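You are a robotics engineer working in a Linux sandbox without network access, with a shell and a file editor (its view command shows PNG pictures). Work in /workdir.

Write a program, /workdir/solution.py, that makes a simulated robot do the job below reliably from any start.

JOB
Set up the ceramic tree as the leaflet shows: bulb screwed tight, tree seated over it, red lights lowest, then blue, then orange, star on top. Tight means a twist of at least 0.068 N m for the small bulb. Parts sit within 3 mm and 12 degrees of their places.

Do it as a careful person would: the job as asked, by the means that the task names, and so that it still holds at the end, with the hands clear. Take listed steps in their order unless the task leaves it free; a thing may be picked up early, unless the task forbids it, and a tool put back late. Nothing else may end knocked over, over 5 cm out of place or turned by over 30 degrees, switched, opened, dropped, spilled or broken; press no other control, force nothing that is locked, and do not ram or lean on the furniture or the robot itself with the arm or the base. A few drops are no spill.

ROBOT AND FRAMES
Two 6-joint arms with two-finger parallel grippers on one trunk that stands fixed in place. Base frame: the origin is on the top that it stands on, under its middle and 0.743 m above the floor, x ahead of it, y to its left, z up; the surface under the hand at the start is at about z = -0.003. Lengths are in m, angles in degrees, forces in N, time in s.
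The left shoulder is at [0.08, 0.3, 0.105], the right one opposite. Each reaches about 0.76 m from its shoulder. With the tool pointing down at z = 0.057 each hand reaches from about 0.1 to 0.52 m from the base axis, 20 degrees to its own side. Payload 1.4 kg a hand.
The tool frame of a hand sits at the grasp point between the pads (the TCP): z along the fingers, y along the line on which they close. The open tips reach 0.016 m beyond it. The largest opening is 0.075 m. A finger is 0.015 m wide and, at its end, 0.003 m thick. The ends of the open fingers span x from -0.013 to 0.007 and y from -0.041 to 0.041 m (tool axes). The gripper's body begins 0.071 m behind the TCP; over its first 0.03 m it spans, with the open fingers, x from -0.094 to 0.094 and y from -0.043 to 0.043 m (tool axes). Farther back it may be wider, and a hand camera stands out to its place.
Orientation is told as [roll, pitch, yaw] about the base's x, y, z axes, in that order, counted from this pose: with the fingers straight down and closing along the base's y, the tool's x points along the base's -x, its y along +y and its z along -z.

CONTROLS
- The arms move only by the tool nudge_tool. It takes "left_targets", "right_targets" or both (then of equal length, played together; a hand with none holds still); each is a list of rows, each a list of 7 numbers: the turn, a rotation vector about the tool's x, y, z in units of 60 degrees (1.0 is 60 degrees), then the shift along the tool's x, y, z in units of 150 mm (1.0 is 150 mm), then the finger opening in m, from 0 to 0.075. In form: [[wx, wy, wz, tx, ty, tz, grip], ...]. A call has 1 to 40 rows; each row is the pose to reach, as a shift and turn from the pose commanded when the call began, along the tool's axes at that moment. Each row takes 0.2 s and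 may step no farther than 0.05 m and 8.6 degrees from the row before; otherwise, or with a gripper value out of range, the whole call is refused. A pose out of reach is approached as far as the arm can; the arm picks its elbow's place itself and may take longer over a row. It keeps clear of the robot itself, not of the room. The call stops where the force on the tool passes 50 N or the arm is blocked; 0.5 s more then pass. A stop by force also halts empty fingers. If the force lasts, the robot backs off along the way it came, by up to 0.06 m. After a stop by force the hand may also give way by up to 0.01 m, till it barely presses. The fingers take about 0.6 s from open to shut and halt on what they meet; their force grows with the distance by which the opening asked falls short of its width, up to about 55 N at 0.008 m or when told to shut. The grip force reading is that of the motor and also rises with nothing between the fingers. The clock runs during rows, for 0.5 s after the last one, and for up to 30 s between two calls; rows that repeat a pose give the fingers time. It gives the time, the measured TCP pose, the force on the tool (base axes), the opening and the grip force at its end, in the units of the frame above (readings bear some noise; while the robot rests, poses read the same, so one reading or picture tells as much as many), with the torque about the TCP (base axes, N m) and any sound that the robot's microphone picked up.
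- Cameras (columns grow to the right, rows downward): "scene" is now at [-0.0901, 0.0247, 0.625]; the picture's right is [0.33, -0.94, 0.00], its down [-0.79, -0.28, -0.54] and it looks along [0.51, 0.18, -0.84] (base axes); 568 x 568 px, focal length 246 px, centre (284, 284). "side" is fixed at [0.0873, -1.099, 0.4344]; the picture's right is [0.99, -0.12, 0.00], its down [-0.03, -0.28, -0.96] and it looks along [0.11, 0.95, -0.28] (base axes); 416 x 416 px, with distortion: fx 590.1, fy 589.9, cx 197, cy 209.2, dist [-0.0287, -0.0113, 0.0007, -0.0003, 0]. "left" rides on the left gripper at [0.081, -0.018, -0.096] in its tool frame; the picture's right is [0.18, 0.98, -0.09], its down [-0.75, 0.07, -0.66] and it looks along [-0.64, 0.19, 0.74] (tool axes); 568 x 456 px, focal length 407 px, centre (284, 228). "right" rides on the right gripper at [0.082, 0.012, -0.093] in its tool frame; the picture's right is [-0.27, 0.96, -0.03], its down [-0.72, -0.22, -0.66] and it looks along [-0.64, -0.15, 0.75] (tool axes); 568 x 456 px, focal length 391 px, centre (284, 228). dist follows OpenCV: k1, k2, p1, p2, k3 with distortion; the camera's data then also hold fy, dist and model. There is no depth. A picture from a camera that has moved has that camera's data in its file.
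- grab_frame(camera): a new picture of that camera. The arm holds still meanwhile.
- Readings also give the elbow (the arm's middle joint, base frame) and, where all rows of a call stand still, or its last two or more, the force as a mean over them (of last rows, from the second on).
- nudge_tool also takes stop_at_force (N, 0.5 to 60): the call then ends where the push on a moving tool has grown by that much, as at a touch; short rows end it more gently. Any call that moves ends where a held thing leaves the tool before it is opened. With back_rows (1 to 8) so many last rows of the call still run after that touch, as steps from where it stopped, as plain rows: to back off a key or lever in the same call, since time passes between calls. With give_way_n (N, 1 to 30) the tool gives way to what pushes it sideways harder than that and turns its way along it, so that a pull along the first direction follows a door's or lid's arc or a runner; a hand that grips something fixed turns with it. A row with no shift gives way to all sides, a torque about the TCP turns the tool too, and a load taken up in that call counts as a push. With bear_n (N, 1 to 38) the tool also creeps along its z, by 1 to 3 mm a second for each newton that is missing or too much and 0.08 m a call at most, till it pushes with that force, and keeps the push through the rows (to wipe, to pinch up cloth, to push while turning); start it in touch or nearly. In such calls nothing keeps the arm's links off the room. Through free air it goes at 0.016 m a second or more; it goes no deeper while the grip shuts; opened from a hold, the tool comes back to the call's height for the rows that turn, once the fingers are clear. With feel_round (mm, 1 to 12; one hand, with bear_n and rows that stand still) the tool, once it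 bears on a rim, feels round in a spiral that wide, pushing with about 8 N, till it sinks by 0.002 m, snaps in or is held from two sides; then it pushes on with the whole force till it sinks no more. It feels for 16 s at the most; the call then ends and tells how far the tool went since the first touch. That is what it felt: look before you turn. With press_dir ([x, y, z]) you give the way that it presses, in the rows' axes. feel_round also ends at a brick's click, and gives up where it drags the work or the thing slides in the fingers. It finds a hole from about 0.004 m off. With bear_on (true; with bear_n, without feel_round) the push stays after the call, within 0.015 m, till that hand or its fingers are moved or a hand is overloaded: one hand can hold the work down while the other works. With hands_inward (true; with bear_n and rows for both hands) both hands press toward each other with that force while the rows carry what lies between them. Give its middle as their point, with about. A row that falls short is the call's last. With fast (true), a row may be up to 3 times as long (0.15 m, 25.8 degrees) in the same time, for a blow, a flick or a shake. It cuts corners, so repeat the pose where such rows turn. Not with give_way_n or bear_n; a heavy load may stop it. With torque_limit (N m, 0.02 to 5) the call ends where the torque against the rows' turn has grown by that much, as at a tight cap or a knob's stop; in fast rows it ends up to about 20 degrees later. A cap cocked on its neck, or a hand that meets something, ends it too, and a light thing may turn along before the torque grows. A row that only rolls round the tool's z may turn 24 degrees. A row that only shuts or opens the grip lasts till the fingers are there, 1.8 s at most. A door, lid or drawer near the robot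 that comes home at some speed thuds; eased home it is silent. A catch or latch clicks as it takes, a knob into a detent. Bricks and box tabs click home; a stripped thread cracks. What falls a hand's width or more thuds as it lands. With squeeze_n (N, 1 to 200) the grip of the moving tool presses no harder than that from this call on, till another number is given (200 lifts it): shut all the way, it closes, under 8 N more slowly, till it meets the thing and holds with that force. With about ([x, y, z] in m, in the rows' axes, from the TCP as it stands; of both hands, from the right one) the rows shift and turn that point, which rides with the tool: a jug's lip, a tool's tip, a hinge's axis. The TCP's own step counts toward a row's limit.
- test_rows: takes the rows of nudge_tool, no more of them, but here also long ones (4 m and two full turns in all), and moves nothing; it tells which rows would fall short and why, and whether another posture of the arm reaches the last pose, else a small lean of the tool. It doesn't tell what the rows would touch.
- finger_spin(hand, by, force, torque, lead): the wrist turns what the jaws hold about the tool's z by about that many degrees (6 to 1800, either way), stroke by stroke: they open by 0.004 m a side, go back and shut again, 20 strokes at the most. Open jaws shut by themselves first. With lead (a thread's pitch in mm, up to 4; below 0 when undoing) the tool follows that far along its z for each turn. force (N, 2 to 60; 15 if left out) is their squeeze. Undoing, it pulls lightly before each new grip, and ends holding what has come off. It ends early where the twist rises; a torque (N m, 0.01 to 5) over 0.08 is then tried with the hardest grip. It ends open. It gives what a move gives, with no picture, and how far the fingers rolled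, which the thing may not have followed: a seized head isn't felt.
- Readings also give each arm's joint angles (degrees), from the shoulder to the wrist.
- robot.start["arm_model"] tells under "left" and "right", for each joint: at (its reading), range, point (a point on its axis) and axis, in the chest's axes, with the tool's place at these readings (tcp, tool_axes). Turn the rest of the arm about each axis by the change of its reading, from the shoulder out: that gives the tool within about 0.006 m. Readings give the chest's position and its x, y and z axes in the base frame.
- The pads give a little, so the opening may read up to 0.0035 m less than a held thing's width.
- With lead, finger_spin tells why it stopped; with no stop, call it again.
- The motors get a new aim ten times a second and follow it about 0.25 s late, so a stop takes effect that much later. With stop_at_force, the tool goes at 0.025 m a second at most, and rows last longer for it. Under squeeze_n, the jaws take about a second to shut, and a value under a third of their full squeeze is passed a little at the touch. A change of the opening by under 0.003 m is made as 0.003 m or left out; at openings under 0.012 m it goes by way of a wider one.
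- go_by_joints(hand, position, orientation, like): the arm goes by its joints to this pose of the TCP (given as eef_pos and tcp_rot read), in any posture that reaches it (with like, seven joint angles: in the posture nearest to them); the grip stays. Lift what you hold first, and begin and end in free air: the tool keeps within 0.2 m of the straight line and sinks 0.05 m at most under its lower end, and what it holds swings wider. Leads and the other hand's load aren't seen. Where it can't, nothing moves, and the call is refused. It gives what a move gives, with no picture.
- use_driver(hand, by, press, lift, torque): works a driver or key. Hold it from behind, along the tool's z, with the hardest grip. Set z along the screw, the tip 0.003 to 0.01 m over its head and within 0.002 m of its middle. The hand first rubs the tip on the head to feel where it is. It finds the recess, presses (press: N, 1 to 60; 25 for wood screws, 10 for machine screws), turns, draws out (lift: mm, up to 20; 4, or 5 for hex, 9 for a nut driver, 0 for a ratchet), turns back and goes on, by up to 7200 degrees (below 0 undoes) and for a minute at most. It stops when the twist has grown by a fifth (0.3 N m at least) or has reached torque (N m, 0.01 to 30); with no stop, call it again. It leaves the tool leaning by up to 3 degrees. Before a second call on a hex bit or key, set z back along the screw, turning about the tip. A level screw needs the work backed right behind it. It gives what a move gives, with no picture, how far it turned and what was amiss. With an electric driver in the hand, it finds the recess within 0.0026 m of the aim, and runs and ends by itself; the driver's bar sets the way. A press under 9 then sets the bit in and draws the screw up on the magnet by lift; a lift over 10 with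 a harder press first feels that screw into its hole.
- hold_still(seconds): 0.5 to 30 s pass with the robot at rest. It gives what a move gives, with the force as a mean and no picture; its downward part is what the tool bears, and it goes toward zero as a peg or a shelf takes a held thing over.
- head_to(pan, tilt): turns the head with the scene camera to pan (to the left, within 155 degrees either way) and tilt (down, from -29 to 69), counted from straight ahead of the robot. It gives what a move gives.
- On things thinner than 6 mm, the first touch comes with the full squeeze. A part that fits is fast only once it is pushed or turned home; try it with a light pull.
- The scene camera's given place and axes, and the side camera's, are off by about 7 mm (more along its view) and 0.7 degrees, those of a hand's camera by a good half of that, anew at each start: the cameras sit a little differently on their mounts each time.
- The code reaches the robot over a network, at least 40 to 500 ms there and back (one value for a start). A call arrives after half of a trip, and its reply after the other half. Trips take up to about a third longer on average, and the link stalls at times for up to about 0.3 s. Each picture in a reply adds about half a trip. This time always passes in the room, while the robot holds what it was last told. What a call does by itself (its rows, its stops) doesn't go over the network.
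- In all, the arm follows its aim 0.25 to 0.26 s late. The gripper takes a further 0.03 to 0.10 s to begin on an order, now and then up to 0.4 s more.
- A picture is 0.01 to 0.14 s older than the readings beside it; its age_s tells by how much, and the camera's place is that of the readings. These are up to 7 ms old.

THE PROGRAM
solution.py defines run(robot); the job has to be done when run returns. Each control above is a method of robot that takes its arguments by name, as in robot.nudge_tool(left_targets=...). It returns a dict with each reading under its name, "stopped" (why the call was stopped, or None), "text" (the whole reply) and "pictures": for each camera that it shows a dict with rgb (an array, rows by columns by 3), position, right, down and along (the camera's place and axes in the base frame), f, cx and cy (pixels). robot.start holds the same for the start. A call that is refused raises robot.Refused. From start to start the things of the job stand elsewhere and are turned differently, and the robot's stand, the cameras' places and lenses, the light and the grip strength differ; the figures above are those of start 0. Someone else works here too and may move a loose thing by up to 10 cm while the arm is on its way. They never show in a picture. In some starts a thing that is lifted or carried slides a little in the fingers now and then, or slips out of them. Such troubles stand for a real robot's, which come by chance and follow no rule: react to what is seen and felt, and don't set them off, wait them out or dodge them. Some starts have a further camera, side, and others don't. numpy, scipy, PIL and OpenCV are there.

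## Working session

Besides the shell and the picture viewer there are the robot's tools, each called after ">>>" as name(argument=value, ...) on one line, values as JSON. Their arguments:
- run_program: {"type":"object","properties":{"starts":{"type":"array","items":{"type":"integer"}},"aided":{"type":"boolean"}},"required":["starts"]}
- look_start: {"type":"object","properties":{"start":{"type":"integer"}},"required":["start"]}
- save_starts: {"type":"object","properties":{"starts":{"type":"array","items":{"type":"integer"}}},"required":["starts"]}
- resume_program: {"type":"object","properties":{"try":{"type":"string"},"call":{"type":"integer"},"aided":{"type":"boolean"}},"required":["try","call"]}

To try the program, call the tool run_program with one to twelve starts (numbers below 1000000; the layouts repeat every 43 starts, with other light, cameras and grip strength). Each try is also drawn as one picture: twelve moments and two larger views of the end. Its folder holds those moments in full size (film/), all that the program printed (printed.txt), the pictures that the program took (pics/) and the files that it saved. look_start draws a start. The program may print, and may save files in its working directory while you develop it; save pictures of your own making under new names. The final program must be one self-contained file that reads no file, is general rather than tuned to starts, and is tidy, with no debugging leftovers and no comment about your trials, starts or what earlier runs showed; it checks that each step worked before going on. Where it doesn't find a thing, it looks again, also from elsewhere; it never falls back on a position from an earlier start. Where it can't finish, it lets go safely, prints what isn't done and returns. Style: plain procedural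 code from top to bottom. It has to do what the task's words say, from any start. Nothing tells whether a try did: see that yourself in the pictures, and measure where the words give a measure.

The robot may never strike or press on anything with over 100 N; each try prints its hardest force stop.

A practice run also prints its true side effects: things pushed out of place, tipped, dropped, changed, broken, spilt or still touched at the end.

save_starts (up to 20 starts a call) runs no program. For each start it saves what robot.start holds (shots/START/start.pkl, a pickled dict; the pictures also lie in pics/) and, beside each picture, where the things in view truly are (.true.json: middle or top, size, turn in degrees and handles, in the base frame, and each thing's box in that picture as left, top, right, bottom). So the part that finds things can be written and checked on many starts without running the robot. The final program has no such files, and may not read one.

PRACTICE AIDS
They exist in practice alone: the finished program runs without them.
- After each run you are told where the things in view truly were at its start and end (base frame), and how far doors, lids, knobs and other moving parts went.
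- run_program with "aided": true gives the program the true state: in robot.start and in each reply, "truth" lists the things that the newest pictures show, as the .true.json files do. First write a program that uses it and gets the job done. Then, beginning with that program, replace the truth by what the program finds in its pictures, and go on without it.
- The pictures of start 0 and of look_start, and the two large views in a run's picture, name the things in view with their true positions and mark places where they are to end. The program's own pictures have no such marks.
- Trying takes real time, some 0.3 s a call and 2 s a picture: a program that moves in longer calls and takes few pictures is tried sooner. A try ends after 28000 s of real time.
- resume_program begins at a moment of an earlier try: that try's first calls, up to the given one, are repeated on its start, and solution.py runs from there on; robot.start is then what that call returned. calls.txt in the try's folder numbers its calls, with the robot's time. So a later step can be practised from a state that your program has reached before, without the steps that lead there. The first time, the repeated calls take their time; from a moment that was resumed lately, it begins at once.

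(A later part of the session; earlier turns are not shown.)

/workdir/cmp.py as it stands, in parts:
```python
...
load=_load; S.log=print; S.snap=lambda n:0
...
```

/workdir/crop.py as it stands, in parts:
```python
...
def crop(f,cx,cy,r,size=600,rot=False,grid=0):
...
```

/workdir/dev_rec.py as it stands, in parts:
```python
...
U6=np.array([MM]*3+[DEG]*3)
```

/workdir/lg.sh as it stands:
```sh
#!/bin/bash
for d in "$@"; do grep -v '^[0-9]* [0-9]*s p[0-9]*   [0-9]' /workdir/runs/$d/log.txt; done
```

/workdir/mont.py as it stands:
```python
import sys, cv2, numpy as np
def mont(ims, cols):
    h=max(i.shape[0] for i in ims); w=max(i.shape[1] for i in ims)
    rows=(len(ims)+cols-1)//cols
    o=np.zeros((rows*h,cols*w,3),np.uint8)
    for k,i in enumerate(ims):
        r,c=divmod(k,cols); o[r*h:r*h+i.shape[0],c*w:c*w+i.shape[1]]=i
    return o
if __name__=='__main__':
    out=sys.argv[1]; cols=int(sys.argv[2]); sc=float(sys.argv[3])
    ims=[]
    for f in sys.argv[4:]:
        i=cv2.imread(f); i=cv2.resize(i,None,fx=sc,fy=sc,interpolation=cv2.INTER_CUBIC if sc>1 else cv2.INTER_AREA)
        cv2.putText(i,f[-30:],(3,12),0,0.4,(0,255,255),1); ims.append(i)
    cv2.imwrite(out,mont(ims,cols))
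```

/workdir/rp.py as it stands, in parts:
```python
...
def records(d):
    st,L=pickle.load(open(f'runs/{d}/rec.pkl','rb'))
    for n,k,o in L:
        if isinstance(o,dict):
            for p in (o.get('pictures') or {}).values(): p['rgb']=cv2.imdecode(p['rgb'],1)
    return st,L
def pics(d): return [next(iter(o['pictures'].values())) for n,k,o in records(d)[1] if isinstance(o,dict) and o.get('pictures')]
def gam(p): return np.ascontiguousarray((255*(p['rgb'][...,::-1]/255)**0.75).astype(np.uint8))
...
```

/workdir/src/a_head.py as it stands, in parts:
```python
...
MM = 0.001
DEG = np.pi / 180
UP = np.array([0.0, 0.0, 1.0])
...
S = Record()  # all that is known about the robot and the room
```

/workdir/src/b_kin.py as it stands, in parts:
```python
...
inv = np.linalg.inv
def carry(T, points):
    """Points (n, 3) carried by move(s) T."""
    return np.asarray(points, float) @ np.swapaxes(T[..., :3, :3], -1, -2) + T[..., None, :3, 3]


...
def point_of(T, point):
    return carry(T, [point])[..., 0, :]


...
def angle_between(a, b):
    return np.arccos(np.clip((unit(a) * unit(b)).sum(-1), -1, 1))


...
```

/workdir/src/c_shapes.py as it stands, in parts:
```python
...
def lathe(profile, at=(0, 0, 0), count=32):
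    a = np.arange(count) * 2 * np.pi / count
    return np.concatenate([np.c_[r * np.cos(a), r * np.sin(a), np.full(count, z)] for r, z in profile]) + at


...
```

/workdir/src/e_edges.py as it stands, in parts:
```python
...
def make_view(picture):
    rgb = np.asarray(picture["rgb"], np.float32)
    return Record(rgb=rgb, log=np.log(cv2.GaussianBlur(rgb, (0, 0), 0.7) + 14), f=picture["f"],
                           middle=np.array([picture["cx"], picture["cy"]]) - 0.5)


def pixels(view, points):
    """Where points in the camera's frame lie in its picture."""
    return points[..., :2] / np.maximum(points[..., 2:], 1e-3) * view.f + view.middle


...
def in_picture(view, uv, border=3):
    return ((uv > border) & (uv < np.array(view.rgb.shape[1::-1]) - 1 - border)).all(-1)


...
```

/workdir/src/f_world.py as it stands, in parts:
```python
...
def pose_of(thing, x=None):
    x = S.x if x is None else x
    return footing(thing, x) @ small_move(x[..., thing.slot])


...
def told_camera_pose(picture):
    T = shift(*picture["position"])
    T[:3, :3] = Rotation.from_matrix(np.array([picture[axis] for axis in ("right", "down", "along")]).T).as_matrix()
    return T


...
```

```bash
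cd /workdir && ls runs | tail; ./lg.sh 016_start26 | cut -c1-170 | sed -n 1,400p | grep -v SNAP | awk 'NR>20' | head -190
```

```text
014_start13
014_start4
015_start13
015_start2
015_start26
015_start4
016_start13
016_start2
016_start26
016_start4
59 134s p21 move bulb 15 left ('bulb', 0) cost 0.015 lean 0
73 161s p25 take bulb 15 miss [-0.5,-0.6,0.3,0.3,0.7,-0.4]
74 163s p25   width 22.2 23.7 force 15.1
84 180s p29   bring bulb 10 [-0.2,-0.4,-0.4] slip [0.1,-0.1,0.0,-0.2,-0.2,0.2] [1.3,-2.0,1.4] 
86 181s p30   bring bulb 4 [-0.1,-0.5,-0.7] slip [0.1,-0.1,0.0,-0.3,-0.2,0.3] [1.7,-0.5,1.2] 
88 183s p31   bring bulb 0 [-0.2,0.4,-0.5] slip [0.1,-0.1,-0.0,-0.3,-0.3,0.6] [1.4,-0.8,2.1] 
94 192s p33 put bulb [0.3,0.1,0.5,-0.7,-0.2,0.3]
117 228s p37 stroke 150 squeeze 6 twist -0.0133 idle 0.0283 height 35.5
128 250s p39 stroke 300 squeeze 6 twist -0.0133 idle 0.0283 height 34.3
138 271s p41 stroke 450 squeeze 6 twist 0.0167 idle 0.0283 height 33.3
148 291s p43 stroke 600 squeeze 6 twist -0.0133 idle 0.0283 height 32.3
158 312s p45 stroke 750 squeeze 6 twist 0.0117 idle 0.0283 height 31.2
168 333s p47 stroke 900 squeeze 6 twist 0.00667 idle 0.0283 height 30.1
177 351s p49 stroke 1005 squeeze 9 twist 0.0617 idle 0.0283 height 29.5
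191 372s p51 stroke 1027 squeeze 12.6 twist 0.135 idle 0.0283 height 29.8
193 378s p51 move tree 1 left ('tree', 0) cost 1.17 lean -40
203 389s p55 take tree 1 miss [-0.0,1.1,0.2,0.7,-0.5,0.4]
204 391s p55   width 22.9 22.2 force 40.8
220 414s p63   bring tree 60 [-1.8,1.2,0.1] slip [-1.5,1.4,-0.3,0.5,0.3,0.6] [1.9,0.2,-1.3] 4.54
223 417s p65   bring tree 35 [0.7,-0.0,0.9] slip [-1.6,1.5,-0.4,0.5,0.3,0.6] [3.1,0.8,-2.9] 4.54
226 420s p67   bring tree 13 [-0.7,0.3,0.6] slip [-1.4,1.4,-0.4,0.5,0.3,0.5] [2.9,-0.6,-2.6] 4.54
231 425s p69   bring tree 5 [-1.4,0.6,-1.3] slip [-1.5,1.4,-0.5,0.5,0.3,0.5] [1.8,0.4,-2.5] 4.54
236 430s p71   bring tree 0 [-1.2,0.5,-2.9] slip [-1.6,1.4,-0.6,0.5,0.3,0.5] [1.8,0.5,-3.7] 4.54
241 435s p73   bring tree 0 [-1.1,0.5,-1.5] slip [-1.5,1.3,-0.7,0.4,0.3,0.6] [1.6,0.3,-2.8] 4.54
249 446s p76 put tree [0.7,-0.5,-0.6,0.0,0.1,-0.3]
249 446s p76 move red 17 right ('red', 2) cost 0.525 lean 10
260 468s p80 take red 17 miss [0.2,-0.1,0.5,0.2,0.3,0.1]
261 470s p80   width 12.7 13.2 force 17.2
273 491s p84   bring red 15 [0.1,0.7,2.0] slip [-0.6,0.6,0.0,0.6,1.7,0.0] [1.0,3.8,0.0] 
276 494s p85   bring red 15 [0.7,-0.1,0.3] slip [-0.6,0.6,0.1,0.7,1.6,-0.1] [-0.1,4.0,0.0] 
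278 496s p86   bring red 8 [-0.3,-0.3,-0.1] slip [-0.6,0.6,0.1,0.7,1.6,-0.1] [1.3,2.6,0.8] 
281 500s p87   bring red 1.5 [-0.1,0.3,1.3] slip [-0.5,0.6,0.1,0.7,1.6,-0.2] [0.1,1.8,0.4] 
286 507s p89 put red [0.5,-0.5,1.2,-0.9,-1.0,-0.1]
286 507s p89 move red 18 left ('red', 0) cost 0.561 lean 10
303 542s p93 take red 18 miss [0.2,1.3,-0.5,0.1,-0.8,-0.3]
304 544s p93   width 12.7 13.2 force 16
317 567s p97   bring red 15 [0.3,-0.2,0.4] slip [0.0,-1.0,1.5,-2.3,-1.1,0.9] [1.4,0.2,0.8] 
320 571s p98   bring red 8 [-0.4,0.4,-0.0] slip [0.0,-1.0,1.5,-2.3,-1.1,1.0] [2.8,-1.1,0.8] 
322 573s p99   bring red 1.5 [0.6,0.3,0.5] slip [0.0,-1.0,1.5,-2.2,-1.2,0.9] [2.4,0.2,0.8] 
327 580s p101 put red [-1.8,-1.0,1.2,-1.5,3.8,0.7]
327 580s p101 move red 7 right ('red', 3) cost 0.91 lean 20
338 602s p105 take red 7 miss [0.4,-0.2,0.2,0.6,-0.7,0.5]
339 604s p105   width 12.7 13.2 force 17.7
350 627s p109   bring red 15 [-0.1,0.2,-1.1] slip [-0.2,0.6,-0.4,-0.3,1.4,-0.5] [-1.7,-0.9,0.0] 
352 629s p110   bring red 8 [0.6,-0.5,-0.5] slip [-0.2,0.6,-0.3,-0.3,1.3,-0.9] [-1.7,-0.9,-0.2] 
354 631s p111   bring red 1.5 [0.0,0.9,-1.4] slip [-1.7,1.2,0.5,0.8,4.4,-1.0] [-1.3,-0.3,0.8] 
359 638s p113 put red [-0.2,0.5,0.7,0.7,0.7,-0.1]
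359 638s p113 move red 16 right None cost 5.09 lean -90
369 656s p117 take red 16 miss [0.3,-0.2,-0.0,-0.9,-0.1,0.2]
370 658s p117   width 12.7 13.2 force 16.9
379 672s p121   bring red 8 [1.1,-0.1,0.3] slip [0.1,0.3,-0.3,0.3,-0.4,0.1] [0.0,0.6,0.9] 
381 673s p122   bring red 1.5 [0.2,-0.0,-0.1] slip [0.1,0.3,-0.3,0.3,-0.4,0.1] [0.2,0.3,0.6] 
386 679s p124 put red [0.3,0.6,-0.1,1.5,-0.3,0.6]
386 679s p124 move red 16 right ('red', 1) cost 3.06 lean -60
399 694s p128 take red 16 miss [0.8,0.5,-1.1,0.9,-0.9,0.5]
400 696s p128   width 12.7 13.2 force 17.3
408 713s p131 relocate [False, False]
411 717s p132 relocate [False, False]
411 717s p132   bring red 15 [-0.0,-0.6,-0.7] slip [-1.7,-0.6,-0.6,-1.1,-0.1,-0.1] [-0.2,-2.9,-0.5] 
413 720s p133   bring red 8 [0.9,-0.5,1.3] slip [-1.7,-0.6,-0.6,-1.1,-0.1,-0.2] [0.5,-2.4,0.2] 
417 724s p134   bring red 1.5 [1.0,-0.6,0.0] slip [-1.7,-0.6,-0.6,-1.1,-0.1,-0.2] [-1.1,-1.7,-0.1] 
422 731s p136 put red [0.1,0.1,0.2,-1.7,-0.1,0.5]
422 731s p136 move blue 10 right ('blue', 3) cost 0.92 lean -80
432 748s p140 take blue 10 miss [-0.9,0.4,-0.2,0.1,-0.6,-0.0]
433 751s p140   width 12.7 13.2 force 16.7
445 770s p144   bring blue 15 [-0.2,0.1,2.5] slip [2.3,0.5,-0.1,0.7,0.1,-0.2] [-0.6,1.6,-0.1] 
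449 774s p145   bring blue 15 [-0.6,-0.2,-1.8] slip [2.4,0.6,-0.1,0.9,0.1,-0.2] [0.3,1.3,0.3] 
451 776s p146   bring blue 15 [0.5,0.0,0.3] slip [2.4,0.6,-0.1,0.9,0.1,-0.3] [0.2,1.2,-1.7] 
455 780s p147   bring blue 8 [-0.1,-0.4,-1.6] slip [2.4,0.6,-0.1,0.9,0.1,-0.3] [-0.8,-1.1,1.7] 
459 785s p148   bring blue 1.5 [-0.7,-0.7,-5.1] slip [2.4,0.6,-0.1,0.9,0.1,-0.3] [0.4,-1.3,0.7] 
462 788s p149   bring blue 1.5 [0.1,0.0,0.1] slip [2.4,0.6,-0.1,0.9,0.1,-0.2] [-0.1,-0.7,0.9] 
467 796s p151 put blue [0.2,0.1,0.4,-1.6,0.4,0.2]
467 796s p151 move blue 11 left ('blue', 1) cost 0.901 lean 0
478 819s p155 take blue 11 miss [-0.2,0.2,-0.1,0.4,0.6,0.1]
479 821s p155   width 12.9 13.2 force 16.9
490 844s p159   bring blue 15 [0.2,0.6,-0.3] slip [0.5,-0.8,0.2,0.2,-0.3,0.1] [-0.4,0.0,1.2] 
492 846s p160   bring blue 8 [0.4,0.8,0.4] slip [0.6,-0.8,0.2,0.2,-0.3,0.0] [2.4,0.2,0.7] 
494 849s p161   bring blue 1.5 [0.1,0.6,-0.3] slip [0.5,-0.8,0.2,0.2,-0.3,-0.1] [1.8,-0.9,1.5] 
499 856s p163 put blue [0.0,0.1,0.8,0.8,-0.1,-0.0]
499 856s p163 move blue 9 right ('blue', 0) cost 1.16 lean -70
514 883s p167 take blue 9 miss [-0.6,-0.3,-1.2,0.2,0.1,0.9]
515 884s p167   width 12.7 13.2 force 17.8
527 906s p171   bring blue 15 [-0.6,0.3,-0.1] slip [-1.8,-0.2,-0.1,-0.5,0.2,-0.1] [-0.9,-1.0,0.9] 
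531 911s p172   bring blue 8 [-0.0,1.5,5.4] slip [-1.8,-0.2,-0.1,-0.7,0.2,-0.0] [1.6,0.3,-1.0] 
535 916s p173   bring blue 8 [-0.1,0.7,3.2] slip [-1.8,-0.2,-0.1,-0.8,0.3,0.1] [2.1,-0.1,-0.8] 
539 920s p174   bring blue 8 [-0.1,0.9,3.1] slip [-1.8,-0.3,-0.1,-0.9,0.3,0.1] [1.1,-0.4,-1.5] 
542 923s p175   bring blue 1.5 [-0.1,0.6,1.1] slip [-1.9,-0.3,-0.1,-0.9,0.3,0.2] [3.2,0.0,0.8] 
547 931s p177 put blue [1.4,6.3,-1.0,3.5,-0.9,4.1]
547 931s p177 move blue 9 right ('blue', 0) cost 1.19 lean -70
561 950s p181 take blue 9 miss [0.0,-0.1,-1.1,0.9,0.9,0.5]
562 952s p181   width 12.7 13.2 force 17.2
573 966s p185   bring blue 15 [-0.0,-0.6,0.4] slip [-1.5,-2.5,0.6,-2.2,0.9,-0.6] [0.8,0.7,0.0] 
576 970s p186   bring blue 8 [0.4,-0.6,-1.4] slip [-1.5,-2.5,0.6,-2.3,1.0,-0.6] [1.7,0.6,0.2] 
578 972s p187   bring blue 1.5 [0.4,-0.1,1.0] slip [-1.6,-2.5,0.6,-2.3,1.0,-0.2] [1.7,0.6,-0.3] 
583 980s p189 put blue [-0.3,0.1,0.3,0.1,-0.1,-0.5]
583 980s p189 move blue 8 right ('blue', 2) cost 1.58 lean -80
594 994s p193 take blue 8 miss [0.8,0.6,0.4,-0.1,0.3,-0.1]
595 996s p193   width 12.7 13.2 force 16.7
606 1019s p197   bring blue 15 [0.4,-0.3,0.4] slip [0.4,0.8,0.0,1.6,-0.3,-0.5] [0.8,0.2,1.1] 
610 1023s p198   bring blue 8 [-0.2,-0.9,-3.0] slip [0.4,0.9,0.0,1.6,-0.3,-0.6] [0.1,0.2,1.3] 
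614 1028s p199   bring blue 8 [0.1,-1.5,-3.1] slip [0.4,1.0,0.1,1.6,-0.4,-0.6] [0.7,0.4,0.9] 
614 1028s p199 TROUBLE the blue does not go into its place
616 1034s p199 move blue 8 right ('blue', 2) cost 0.573 lean -82
630 1054s p206   bring blue 15 [-0.4,-0.5,1.1] slip [-0.0,-1.6,0.6,-1.1,0.1,-0.1] [-1.4,-0.2,1.7] 
633 1057s p208   bring blue 8 [-0.0,-0.2,-0.0] slip [-0.1,-1.5,0.6,-1.1,0.1,-0.1] [0.0,-1.7,1.2] 
636 1059s p210   bring blue 1.5 [0.4,0.0,-0.8] slip [-0.1,-1.6,0.6,-1.1,0.1,-0.0] [-0.3,-1.1,1.3] 
642 1068s p213 put blue [-0.1,0.2,0.4,-0.1,0.8,-0.1]
650 1092s p215 move orange 19 right ('orange', 2) cost 0.894 lean -80
661 1114s p219 take orange 19 miss [-0.3,-0.3,0.2,-0.6,1.7,0.1]
662 1115s p219   width 12.6 13.2 force 17
673 1133s p223   bring orange 15 [-0.2,0.6,0.4] slip [0.2,-3.6,0.6,-1.6,0.7,-2.1] [-0.1,-0.3,0.2] 
677 1138s p224   bring orange 8 [-0.3,-0.1,-2.2] slip [0.2,-3.7,0.7,-1.6,0.7,-2.0] [0.8,-1.1,0.9] 
681 1142s p225   bring orange 8 [-0.5,-0.5,-2.4] slip [0.2,-3.8,0.7,-1.7,0.7,-1.8] [1.0,-2.1,1.5] 
681 1142s p225 TROUBLE the orange does not go into its place
683 1148s p225 move orange 19 right ('orange', 2) cost 0.809 lean -84
696 1164s p232   bring orange 15 [-0.4,0.6,-1.1] slip [-0.3,-9.1,2.4,-6.5,1.2,3.3] [-0.5,-1.5,0.4] 
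701 1170s p234   bring orange 8 [0.1,-1.0,-0.7] slip [-0.3,-9.1,2.4,-6.5,1.2,3.4] [0.3,-2.2,0.0] 
704 1172s p236   bring orange 1.5 [-0.3,-0.1,-0.8] slip [-0.3,-9.1,2.3,-6.4,1.3,3.2] [-0.6,-1.8,0.2] 
710 1180s p239 put orange [-0.5,-0.1,0.4,-0.9,0.1,-0.3]
710 1180s p239 move orange 21 left None cost 4.25 lean 80
726 1226s p243 take orange 21 miss [0.4,-0.2,-1.1,-0.7,-0.0,-0.1]
727 1228s p243   width 12.7 13.2 force 17.3
737 1245s p247   bring orange 8 [1.2,-0.7,0.3] slip [0.7,-0.3,0.3,0.1,0.0,0.0] [0.2,-0.9,1.6] 
739 1247s p248   bring orange 1.5 [0.5,-0.2,-0.3] slip [0.7,-0.3,0.4,0.1,-0.0,0.1] [0.5,-0.5,1.1] 
744 1253s p250 put orange [0.5,1.4,-0.3,-0.6,0.0,1.0]
751 1276s p252 move orange 21 left ('orange', 1) cost 0.882 lean -70
766 1303s p256 take orange 21 miss [0.2,-0.0,-1.9,0.2,-0.5,-0.1]
767 1304s p256   width 12.7 13.2 force 16.7
779 1324s p260   bring orange 15 [-1.6,0.1,1.4] slip [-2.7,1.1,1.0,0.2,0.9,0.6] [1.0,1.9,0.1] 
783 1328s p261   bring orange 15 [1.0,0.2,-1.6] slip [-2.7,1.3,1.0,0.4,1.0,0.7] [0.0,-0.1,0.5] 
785 1330s p262   bring orange 15 [0.3,0.1,0.8] slip [-2.7,1.3,1.0,0.5,1.0,0.8] [-0.8,-0.3,0.7] 
788 1334s p263   bring orange 8 [0.5,-0.5,1.3] slip [-2.7,1.3,1.0,0.5,1.0,0.7] [-0.4,0.0,-0.1] 
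790 1336s p264   bring orange 1.5 [1.2,-0.2,-0.1] slip [-2.7,1.3,1.0,0.5,1.0,0.8] [0.6,2.5,0.7] 
795 1343s p266 put orange [-0.3,0.1,-0.1,0.1,0.4,0.2]
795 1343s p266 move orange 22 left None cost 4.65 lean 100
806 1375s p270 take orange 22 miss [0.3,-0.4,0.2,-2.0,-0.5,0.7]
807 1377s p270   width 13 13.2 force 16.4
816 1391s p274   bring orange 8 [0.5,-1.0,0.4] slip [0.3,-0.3,0.3,-0.7,-0.6,0.1] [0.2,1.0,0.9] 
818 1393s p275   bring orange 1.5 [-0.2,0.0,0.7] slip [0.3,-0.3,0.3,-0.8,-0.6,0.1] [0.3,-0.3,0.0] 
823 1400s p277 put orange [-0.1,0.1,-0.6,-1.0,-0.2,-0.1]
823 1400s p277 move orange 22 right ('orange', 3) cost 0.871 lean -80
836 1424s p281 take orange 22 miss [-0.0,-0.0,-0.1,-0.4,0.1,0.1]
837 1426s p281   width 12.7 13.2 force 17.4
847 1445s p285   bring orange 15 [0.6,-1.4,-0.9] slip [1.0,0.8,-0.4,1.9,-0.6,-0.6] [-0.3,-0.9,1.5] 
851 1449s p286   bring orange 15 [-0.3,-0.4,-0.6] slip [1.0,0.9,-0.4,1.9,-0.6,-0.7] [1.0,0.9,-0.6] 
853 1451s p287   bring orange 8 [-0.4,0.3,-1.1] slip [1.0,0.9,-0.4,1.9,-0.6,-1.0] [0.5,0.7,0.4] 
855 1454s p288   bring orange 1.5 [0.3,1.1,-0.7] slip [1.0,0.9,-0.4,1.9,-0.6,-1.0] [1.4,1.9,0.0] 
860 1462s p290 put orange [-0.0,0.0,-0.1,-0.0,0.3,-0.1]
860 1462s p290 TROUBLE no way was found to take the orange to its place
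860 1462s p290 TROUBLE no way was found to take the orange to its place
860 1462s p290 TROUBLE no way was found to take the orange to its place
861 1492s p290 size 1.065 table -5.4 real 1778
```

```bash
cd /workdir && cat rp.py cmp.py why.py feas.py; cat lib.py | head -50
```

```text
# replay a recorded try through the current code (replies in order, whatever was asked)
from cmp import *
def records(d):
    st,L=pickle.load(open(f'runs/{d}/rec.pkl','rb'))
    for n,k,o in L:
        if isinstance(o,dict):
            for p in (o.get('pictures') or {}).values(): p['rgb']=cv2.imdecode(p['rgb'],1)
    return st,L
def pics(d): return [next(iter(o['pictures'].values())) for n,k,o in records(d)[1] if isinstance(o,dict) and o.get('pictures')]
def gam(p): return np.ascontiguousarray((255*(p['rgb'][...,::-1]/255)**0.75).astype(np.uint8))
class Done(Exception): pass
class Replay:
    class Refused(Exception): pass
    def __init__(s,d,skip=0): s.start,s.L=records(d); s.i=skip
    def __getattr__(s,n):
        def f(**k):
            if s.i>=len(s.L): raise Done()
            if n!='grab_frame' and s.L[s.i][0]=='grab_frame': return s.last
            while n=='grab_frame' and s.L[s.i][0]!=n:
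                s.last=note(s.L[s.i][2]); s.i+=1
                if s.i>=len(s.L): raise Done()
            o=s.L[s.i][2]; s.i+=1
            if isinstance(o,str): raise s.Refused(o)
            if n!='grab_frame': s.last=o
            return o
        return f
def walk(d,skip=0):
    """yields the hand before each picture, with the joints noted"""
    R=Replay(d,skip); S.robot=R; k=0
    while R.i<len(R.L):
        n,a,o=R.L[R.i]
        if n=='grab_frame':
            k+=1; i=R.i; yield k,a['camera']; R.i=i+1
        else:
            R.i+=1
            if isinstance(o,dict) and 'left_eef_pos' in o: note(o)
# compare the last snapshot of each run with the true start places (rigid alignment)
from lib import *
exec(open('dev_rec.py').read().split('_take=take_picture')[0])
load=_load; S.log=print; S.snap=lambda n:0
CZ={'star':30.8,'bulb':26.6,'tree':93.5,'base':21.5,'board':7.6}
def truth_of(n):
    tr={}
    for f in glob.glob(f'shots/{n%43}/pics/*.true.json'):
        for t in json.load(open(f))['things']: tr[tuple(t['centre'])]=t
    return list(tr.values())
if __name__=='__main__':
  for d in sorted(glob.glob(f'runs/{sys.argv[1]}*')):
    sn=sorted(glob.glob(d+'/snap*'))
    if not sn: print(d,'no snap'); continue
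    _load(sn[0]); tr=truth_of(int(d.split('start')[1])); C=np.array([t['centre'] for t in tr])
    P=np.array([spot_on(t,(0,0,CZ.get(t.kind,19.4))) for t in S.things]); j=length(P[None]-C[:,None]).argmin(1); ok=length(P[j]-C)<0.025
    r=least_squares(lambda v:(carry(small_move(v),P[j[ok]])-C[ok]).ravel()/MM,np.zeros(6),loss='soft_l1'); e=length(carry(small_move(r.x),P[j])-C)/MM
    s=[t['size'][2]/.187 for t in tr if t['name']=='ceramic tree']
    print(d[5:],'missing',missing(),'tilt',r.x[3:5]/DEG,'s',(size()/np.array(s)).round(3),'err',e.round().astype(int).tolist(),'bottles',len(S.bottles))
from cmp import *
import collections
def why(kind,T,without,giving):
    holds,hc=holds_for(kind); holds=holds[:27]; tools=(T@spins_for(kind,giving)@holds[:,None]); op=width_of(kind,holds[0])+(TO_LET_GO if giving else TO_TAKE)
    for h in SIDE:
        q=joints_for(h,shift(0,0,np.array([0,.5,1])*LIFT[kind])[:,None]@tools.reshape(-1,4,4)); ok=joint_room(h,q).min(0)>2.5*DEG
        if not ok.any(): print('  ',h,'no reach'); continue
        g=np.min([clearance(h,q[l,ok],things_solids(without),op,tip_slack=.007) for l in range(3)],0)/MM; g2=clearance(h,q[1,ok],room_solids(h),op,tip_slack=.007)/MM
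        sel=g>1.2; print('  ',h,'reach',ok.sum(),'things ok',sel.sum(),'best %.1f'%g.max(),'room ok',(g2>2).sum(),'both',(sel&(g2>2)).sum(),'best min %.1f'%np.minimum(g,g2).max(), 'best things with room ok %.1f'%np.where(g2>2,g,-99).max())
        if sel.any(): print('     blockers',[(i,s[0],int((clearance(h,q[1,ok][sel],[s],op,tip_slack=.007)<.002).sum())) for i,s in enumerate(room_solids(h)) if (clearance(h,q[1,ok][sel],[s],op,tip_slack=.007)<.002).any()],len(room_solids(h)),np.round(S.bottles,2).tolist())
if __name__=='__main__':
  for d in sys.argv[1:]:
    load(sorted(glob.glob(f'runs/{d}/snap*'))[-1]); print(d,'leaflet',S.leaflet[:3,3],heading(S.leaflet[:,0])/DEG)
    for kind in ORDER:
        loose,seats=still_to_do(kind)
        if seats:
            for t in loose: print(kind,pose_of(t)[:3,3]); why(kind,pose_of(t),[t],False)
            for s in seats: print(s.name,seat_pose(s)[:3,3]); why(kind,seat_pose(s),loose,True)
            break
from cmp import *
def lean(H): return 'E' if abs(H[2,1])>.7 else round(wrap(np.arctan2(-H[2,0],H[2,2])-np.pi)/DEG)
def desc(t):
    T=pose_of(t); return 'L' if T[2,2]<.5 else 'H' if over_board(T[:3,3]) else 'S'
if __name__=='__main__':
  for d in sum([sorted(glob.glob(f'runs/{a}*')) for a in sys.argv[1:]],[]):
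    load(sorted(glob.glob(d+'/snap*'))[0]); t0=time.time(); o=d[9:]
    for kind in ('bulb','tree')+LIGHTS+('star',):
        o+=' |'+kind[:2]
        for _ in range(10):
            th=[t for t in all_of(kind) if t.seat is None]; seats=[s for s in seats_for(kind) if s.name not in [t.seat for t in S.things]]
            if not th: break
            try: m=next_move(th,seats)
            except Trouble:
                o+=' FAIL'+''.join(desc(t) for t in th)+str([s.name[1] for s in seats])
                for t,s_ in zip(th,seats): set_pose(t,s_.on,s_.anchor,doubt_of(1,1))
                break
            o+=' %s%s%s%s:%.0f'%(desc(m.thing),m.hand[0],lean(m.hold),'' if m.to.name else '>H' if m.to.on else '>T',m.cost)
            set_pose(m.thing,m.to.on,m.to.anchor,doubt_of(1,1)); m.thing.seat=m.to.name
    print(o,'%.0fs'%(time.time()-t0))
import pickle,json,os,sys,glob,time
from scipy.optimize import least_squares
for _f in sorted(glob.glob('/workdir/src/*.py')): exec(compile(open(_f).read(),_f,'exec'))
from crop import crop,mont
np.set_printoptions(precision=2,suppress=True,linewidth=220)
U6=np.array([MM]*3+[DEG]*3)
def draw(view,fits,k=2,centre=None,r=None,size=450):
    im=np.ascontiguousarray((255*(view.rgb[...,::-1]/255)**0.75).astype(np.uint8))
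    if centre is None: o=cv2.resize(im,None,fx=k,fy=k,interpolation=cv2.INTER_CUBIC); m=lambda u:(u+0.5)*k-0.5
    else: o=crop(im,*centre,r,size); k=size/2/r; m=lambda u:(u-centre)*k+size/2
    for f in fits:
        if f is None: continue
        for u,h in zip(m(pixels(view,carry(f.pose,f.edges.points))),f.hit): cv2.circle(o,tuple((u*16).astype(int)),14,(0,255,0) if h else (255,0,255),-1,cv2.LINE_AA,4)
    return o
def zoom(view,f,size=450,txt=''):
    u=pixels(view,carry(f.pose,f.edges.points)); o=draw(view,[f],centre=(u.min(0)+u.max(0))/2,r=np.ptp(u,axis=0).max()/2+12,size=size)
    cv2.putText(o,f'{txt} {f.share:.2f} n{f.count:.0f} s{f.surprise:.0f}',(3,14),0,0.45,(0,255,255)); return o
```

```bash
cd /workdir && cat > tt.py <<'EOF'
# truth at the pictures of a run between two calls: things near a point
from rp import *
d,a,b=sys.argv[1],int(sys.argv[2]),int(sys.argv[3])
st,L=pickle.load(open(f'runs/{d}/rec.pkl','rb')); k=0; last={}
for i,(n,kw,o) in enumerate(L,1):
    if n=='grab_frame':
        k+=1
        if a<=i<=b:
            out=[]
            for t in o['truth']:
                key=t['name']; c=np.array(t['centre'])
                if any(np.abs(c-x).max()<0.0005 for x in last.get(key,[])): continue
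                last.setdefault(key,[]).append(c)
                out.append('%s %s y%s t%s'%(key[-10:],(c*1000).round().astype(int).tolist(),t.get('yaw',t.get('turn')),t.get('tilt')))
            print(i,'p%d'%k,kw['camera'],'; '.join(out))
EOF
python - <<'EOF'
import pickle
st,L=pickle.load(open('/workdir/runs/016_start26/rec.pkl','rb'))
o=[o for n,k,o in L if n=='grab_frame'][170]
print(o['truth'] if isinstance(o['truth'],dict) else o['truth'][:3])
EOF
python tt.py 016_start26 510 585
```

```text
[{'name': 'tree base', 'centre': [0.291, 0.108, 0.018], 'size': [0.13, 0.13, 0.046], 'yaw': 76.0, 'tilt': 0, 'foot_top_z': [-0.005, 0.04]}, {'name': 'ceramic tree', 'centre': [0.291, 0.108, 0.125], 'size': [0.138, 0.138, 0.197], 'yaw': -104.0, 'tilt': 0, 'foot_top_z': [0.027, 0.223]}, {'name': 'peg light', 'centre': [0.253, 0.172, 0.056], 'size': [0.014, 0.014, 0.041], 'yaw': 61.0, 'tilt': 0, 'foot_top_z': [0.035, 0.076]}]
512 p167 right tree base [291, 108, 18] y76.0 t0; ramic tree [291, 108, 125] y-104.0 t0; peg light [253, 172, 56] y61.0 t0; peg light [356, 147, 56] y-177.0 t0; peg light [330, 43, 56] y-161.0 t0; peg light [227, 69, 56] y125.0 t0; peg light [380, -86, 2] y-87.0 t90; peg light [194, 11, 2] y-143.0 t90; peg light [277, 49, 103] y-171.0 t0; peg light [306, 167, 103] y-147.0 t0; peg light [117, -11, 2] y126.0 t90; peg light [212, -228, 2] y4.0 t90; peg light [230, 21, 2] y11.0 t90; peg light [274, -33, 21] y-123.0 t0; star [336, -117, 33] y128.0 t0; small bulb [291, 108, 55] y-168.0 t0
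518 p168 right peg light [195, 12, 36] y-143.0 t90
521 p169 right peg light [361, 94, 133] y-138.0 t1
523 p170 right peg light [354, 92, 121] y-139.0 t1
527 p171 right peg light [351, 94, 118] y-138.0 t3
531 p172 right peg light [252, 172, 56] y62.0 t0; peg light [355, 148, 56] y-176.0 t0; peg light [331, 44, 56] y-160.0 t0; peg light [227, 68, 56] y126.0 t0; peg light [350, 94, 105] y-139.0 t1; peg light [305, 167, 103] y-147.0 t0
535 p173 right peg light [350, 95, 108] y-138.0 t0
539 p174 right 
542 p175 right peg light [350, 95, 103] y-139.0 t1
544 p176 right 
547 p177 right 
550 p178 right 
552 p179 right 
555 p180 right 
559 p181 right 
565 p182 right peg light [361, 96, 139] y-140.0 t0
567 p183 right peg light [359, 97, 137] y-126.0 t3
569 p184 right peg light [352, 95, 123] y-126.0 t3
573 p185 right peg light [350, 97, 118] y-126.0 t2
576 p186 right peg light [349, 97, 113] y-125.0 t2
578 p187 right peg light [349, 96, 104] y-126.0 t5
580 p188 right 
583 p189 right 
```

```bash
cd /workdir && python mont.py view/a.png 3 0.7 runs/016_start26/v{171,174,175,176,177,178}.jpg
```

```text
(no output)
```

View /workdir/view/a.png

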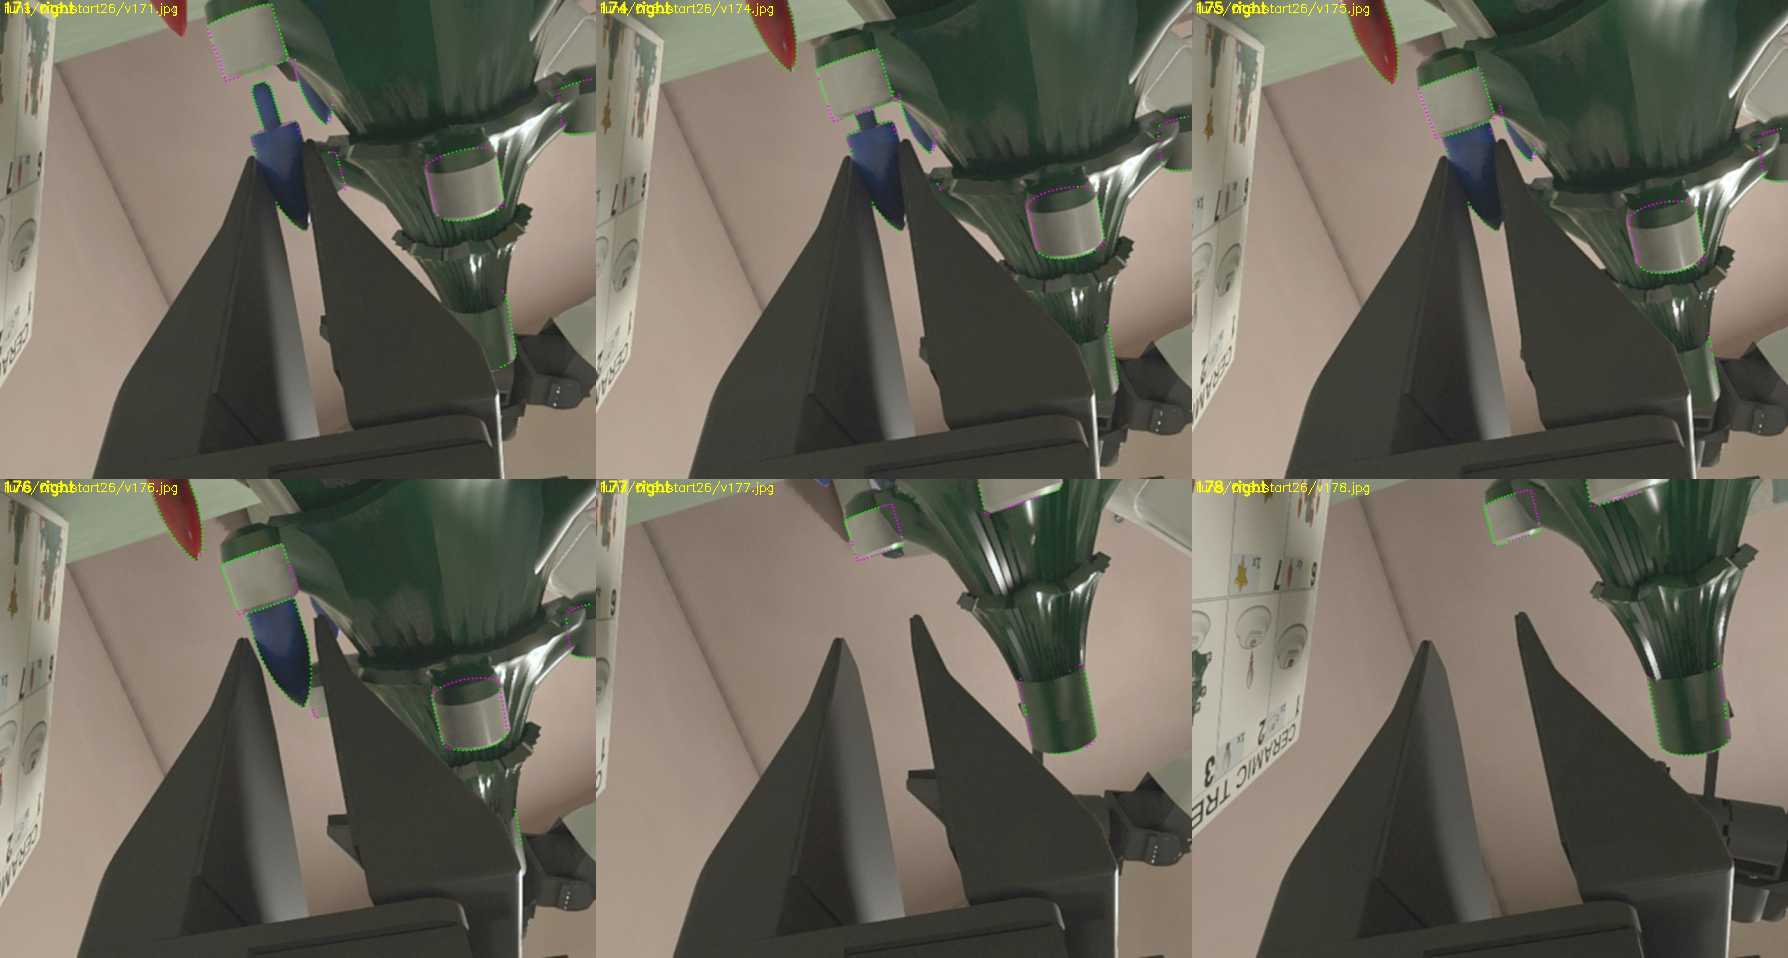

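```bash
cd /workdir && cat > hist.py <<'EOF'
from cmp import *
d=sys.argv[1]; nums=[int(a) for a in sys.argv[2:]]
for sn in sorted(glob.glob(f'runs/{d}/snap*')):
    load(sn); o=sn[-8:-4]
    for t in S.things:
        if t.number in nums:
            T=pose_of(t); sd=np.sqrt(S.P[t.slot,t.slot])/U6
            o+=' | %d %s foot %s tilt %.0f miss %d sd %s'%(t.number,t.kind,(T[:3,3]/MM).round(1),angle_between(T[:3,2],UP)/DEG,t.misses,sd.round(1))
    print(o)
EOF
tail -20 runs/016_start26/log.txt | cut -c1-100; python hist.py 016_start26 20; grep found runs/016_start26/log.txt
```

```text
860 1462s p290 SNAP next
860 1462s p290 TROUBLE no way was found to take the orange to its place
861 1492s p290   0 base [294.0,114.4,17.8] tilt 0 yaw 77
861 1492s p290   1 tree [295.1,113.1,125.3] tilt 0 yaw -13
861 1492s p290   2 board [259.9,-96.9,2.9] tilt 0 yaw -85
861 1492s p290   3 star [338.8,-112.6,31.9] tilt 1 yaw 127
861 1492s p290   7 red [334.5,48.7,55.1] tilt 1 yaw 129
861 1492s p290   8 blue [235.4,127.3,103.5] tilt 2 yaw 121
861 1492s p290   9 blue [354.7,99.4,103.4] tilt 0 yaw -141
861 1492s p290   10 blue [281.4,55.0,103.5] tilt 2 yaw 129
861 1492s p290   11 blue [308.9,172.6,103.6] tilt 1 yaw -89
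861 1492s p290   14 orange [276.5,-27.9,19.5] tilt 180 yaw 8
861 1492s p290   15 bulb [293.9,114.2,54.6] tilt 1 yaw -177
861 1492s p290   16 red [255.9,177.9,55.6] tilt 1 yaw 100
861 1492s p290   17 red [230.2,73.8,55.1] tilt 0 yaw -164
861 1492s p290   18 red [359.9,151.9,55.4] tilt 1 yaw -116
861 1492s p290   19 orange [257.1,89.0,151.4] tilt 1 yaw 108
861 1492s p290   21 orange [271.3,151.4,151.5] tilt 0 yaw 24
861 1492s p290   22 orange [318.7,74.6,151.1] tilt 1 yaw -171
861 1492s p290 size 1.065 table -5.4 real 1778
0059
0094
0193
0249
0286
0327
0359
0386
0422
0467
0499
0547
0583
0614
0642
0681
0710
0744
0795
0823
0860
52 111s p19 found star 3 [True, True] 41
52 111s p19 found red 7 [True, True] 7
52 111s p19 found blue 8 [True, True] -131
52 111s p19 found blue 9 [True, True] -137
52 111s p19 found blue 10 [True, True] -134
52 111s p19 found blue 11 [True, True] -125
52 111s p19 found orange 14 [True, True] 21
52 111s p19 found bulb 15 [True, True] 35
57 129s p20 found red 16 [True, True, None] 2
57 129s p20 found red 17 [True, None, True] 5
57 129s p20 found red 18 [True, None, True] 6
57 129s p20 found orange 19 [True, None, True] 24
57 129s p20 found orange 21 [True, True, None] 25
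59 134s p21 found orange 22 [True, True, None, None] 25
860 1462s p290 TROUBLE no way was found to take the orange to its place
860 1462s p290 TROUBLE no way was found to take the orange to its place
860 1462s p290 TROUBLE no way was found to take the orange to its place
```

```bash
cd /workdir && python hist.py 016_start26 14; python mont.py view/a.png 2 1.0 runs/016_start26/v{018,019}.jpg
```

```text
0059 | 14 orange foot [276.5 -29.5  41.2] tilt 177 miss 0 sd [0.8 2.1 1.1 4.4 1.9 6. ]
0094 | 14 orange foot [276.4 -29.5  41.1] tilt 177 miss 0 sd [0.8 2.1 1.1 4.4 1.9 6. ]
0193 | 14 orange foot [276.3 -29.8  40.8] tilt 178 miss 0 sd [0.5 1.1 0.5 3.3 1.2 5.9]
0249 | 14 orange foot [275.  -28.5  40.6] tilt 179 miss 0 sd [1.7 1.2 0.7 2.4 3.5 5. ]
0286 | 14 orange foot [275.1 -28.5  40.7] tilt 179 miss 0 sd [1.7 1.2 0.7 2.4 3.5 5. ]
0327 | 14 orange foot [276.2 -27.6  40. ] tilt 179 miss 0 sd [0.3 0.3 0.3 0.8 0.8 4.6]
0359 | 14 orange foot [276.5 -27.5  39.9] tilt 179 miss 0 sd [0.3 0.3 0.3 0.8 0.8 4.1]
0386 | 14 orange foot [276.5 -27.4  39.8] tilt 179 miss 0 sd [0.3 0.3 0.3 0.8 0.8 4.1]
0422 | 14 orange foot [276.7 -27.6  39.9] tilt 179 miss 0 sd [0.3 0.3 0.3 0.8 0.8 4.1]
0467 | 14 orange foot [276.6 -27.6  39.9] tilt 179 miss 0 sd [0.3 0.3 0.3 0.8 0.8 4.1]
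0499 | 14 orange foot [276.3 -27.8  39.8] tilt 179 miss 0 sd [0.3 0.3 0.3 0.8 0.8 4.1]
0547 | 14 orange foot [276.4 -27.8  39.8] tilt 179 miss 0 sd [0.3 0.3 0.3 0.8 0.8 4.1]
0583 | 14 orange foot [276.4 -27.8  39.9] tilt 179 miss 0 sd [0.3 0.3 0.3 0.8 0.8 4.1]
0614 | 14 orange foot [276.1 -27.8  39.9] tilt 179 miss 0 sd [0.3 0.3 0.3 0.8 0.8 4.1]
0642 | 14 orange foot [276.1 -27.8  40. ] tilt 179 miss 0 sd [0.3 0.3 0.3 0.8 0.8 4.1]
0681 | 14 orange foot [276.1 -27.6  40.1] tilt 179 miss 0 sd [0.3 0.4 0.3 0.8 0.8 4.1]
0710 | 14 orange foot [276.4 -27.7  40.1] tilt 179 miss 0 sd [0.3 0.4 0.3 0.8 0.8 4.1]
0744 | 14 orange foot [276.6 -27.6  40.2] tilt 179 miss 0 sd [0.3 0.4 0.3 0.8 0.8 4.1]
0795 | 14 orange foot [276.7 -27.8  40.2] tilt 180 miss 0 sd [0.3 0.3 0.3 0.7 0.8 3.9]
0823 | 14 orange foot [276.4 -27.9  40.2] tilt 180 miss 0 sd [0.4 0.3 0.3 0.7 1.  3.8]
0860 | 14 orange foot [276.4 -27.9  40.2] tilt 180 miss 0 sd [0.4 0.3 0.3 0.7 1.  3.8]
```

View /workdir/view/a.png

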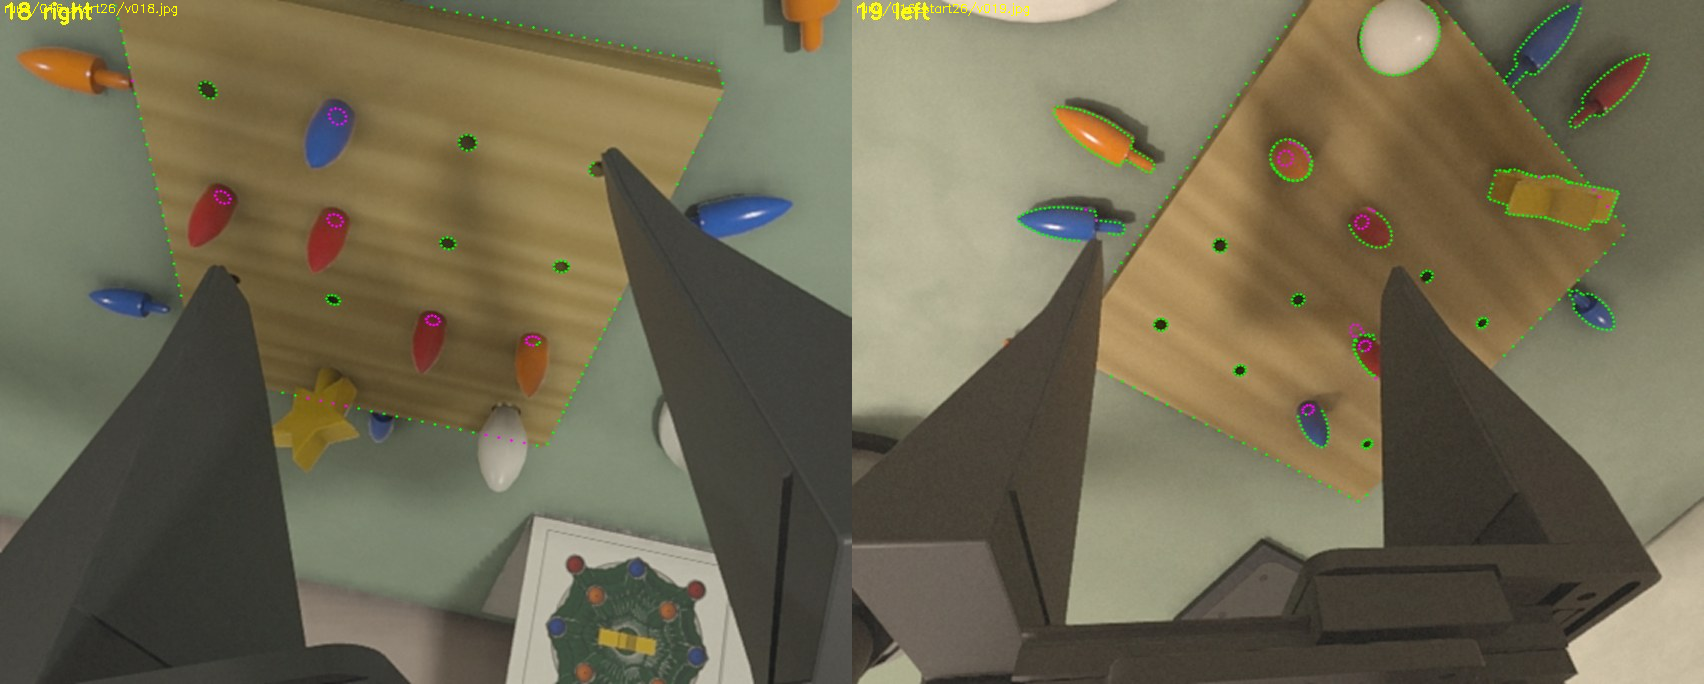

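```bash
cd /workdir && python why.py 016_start4; python - <<'EOF'
from rp import *
st,L=records('016_start4')
k=0; out=[]
for n,kw,o in L:
    if n=='grab_frame':
        k+=1; p=o['pictures'][kw['camera']]
        T=told_camera_pose(p); v=make_view(p); c=point_of(inv(T),(0.06,-0.3,0.05))
        if c[2]>0.05 and in_picture(v,pixels(v,c),30): out.append((k,kw['camera'],round(c[2],2),pixels(v,c).round().tolist()))
print(out)
EOF
```

```text
016_start4 leaflet [ 0.43  0.01 -0.  ] -4.471277604151626
red [ 0.14 -0.25 -0.01]
   left reach 71 things ok 3 best 2.0 room ok 1 both 0 best min -13.8 best things with room ok -20.2
     blockers [(3, 'rod', 3), (6, 'rod', 3)] 16 [[0.23, 0.51, -0.01]]
   right reach 220 things ok 0 best -2.2 room ok 11 both 0 best min -2.2 best things with room ok -2.2
('red', 0) [0.35 0.04 0.03]
   left reach 325 things ok 11 best 3.8 room ok 256 both 8 best min 3.8 best things with room ok 3.8
     blockers [(13, 'box', 3)] 16 [[0.23, 0.51, -0.01]]
   right reach 265 things ok 31 best 3.8 room ok 190 both 19 best min 3.8 best things with room ok 3.8
     blockers [(13, 'box', 12), (14, 'box', 5)] 16 [[0.23, 0.51, -0.01]]
[(5, 'scene', np.float64(0.53), [416.0, 411.0]), (19, 'left', np.float64(0.38), [400.0, 406.0]), (91, 'left', np.float64(0.36), [85.0, 415.0]), (104, 'left', np.float64(0.23), [37.0, 193.0]), (108, 'left', np.float64(0.23), [33.0, 206.0]), (109, 'left', np.float64(0.64), [245.0, 266.0]), (110, 'left', np.float64(0.62), [243.0, 280.0]), (111, 'left', np.float64(0.62), [246.0, 283.0]), (112, 'left', np.float64(0.62), [248.0, 288.0]), (113, 'left', np.float64(0.61), [244.0, 293.0]), (114, 'left', np.float64(0.62), [242.0, 293.0]), (115, 'left', np.float64(0.64), [248.0, 267.0])]
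```

```bash
cd /workdir && python - <<'EOF'
from rp import *
P=pics('016_start4'); ims=[]
for k in (5,104,91):
    p=P[k-1]; T=told_camera_pose(p); v=make_view(p); im=gam(p)
    c=pixels(v,point_of(inv(T),(0.1,-0.27,0.04))); r=70 if k==5 else 170
    o=crop(im,*c,r,640); kk=320/r
    for z in (0.02,0.06,0.1):
        for rad,col in((0.04,(0,255,0)),):
            u=(pixels(v,carry(inv(T),lathe([(rad,z)],(0.06,-0.3,0))))-c)*kk+320
            for x in u: cv2.circle(o,tuple(x.astype(int).tolist()),1,col,-1)
    ims.append(o)
cv2.imwrite('view/a.png',np.hstack(ims))
EOF
```

```text
(no output)
```

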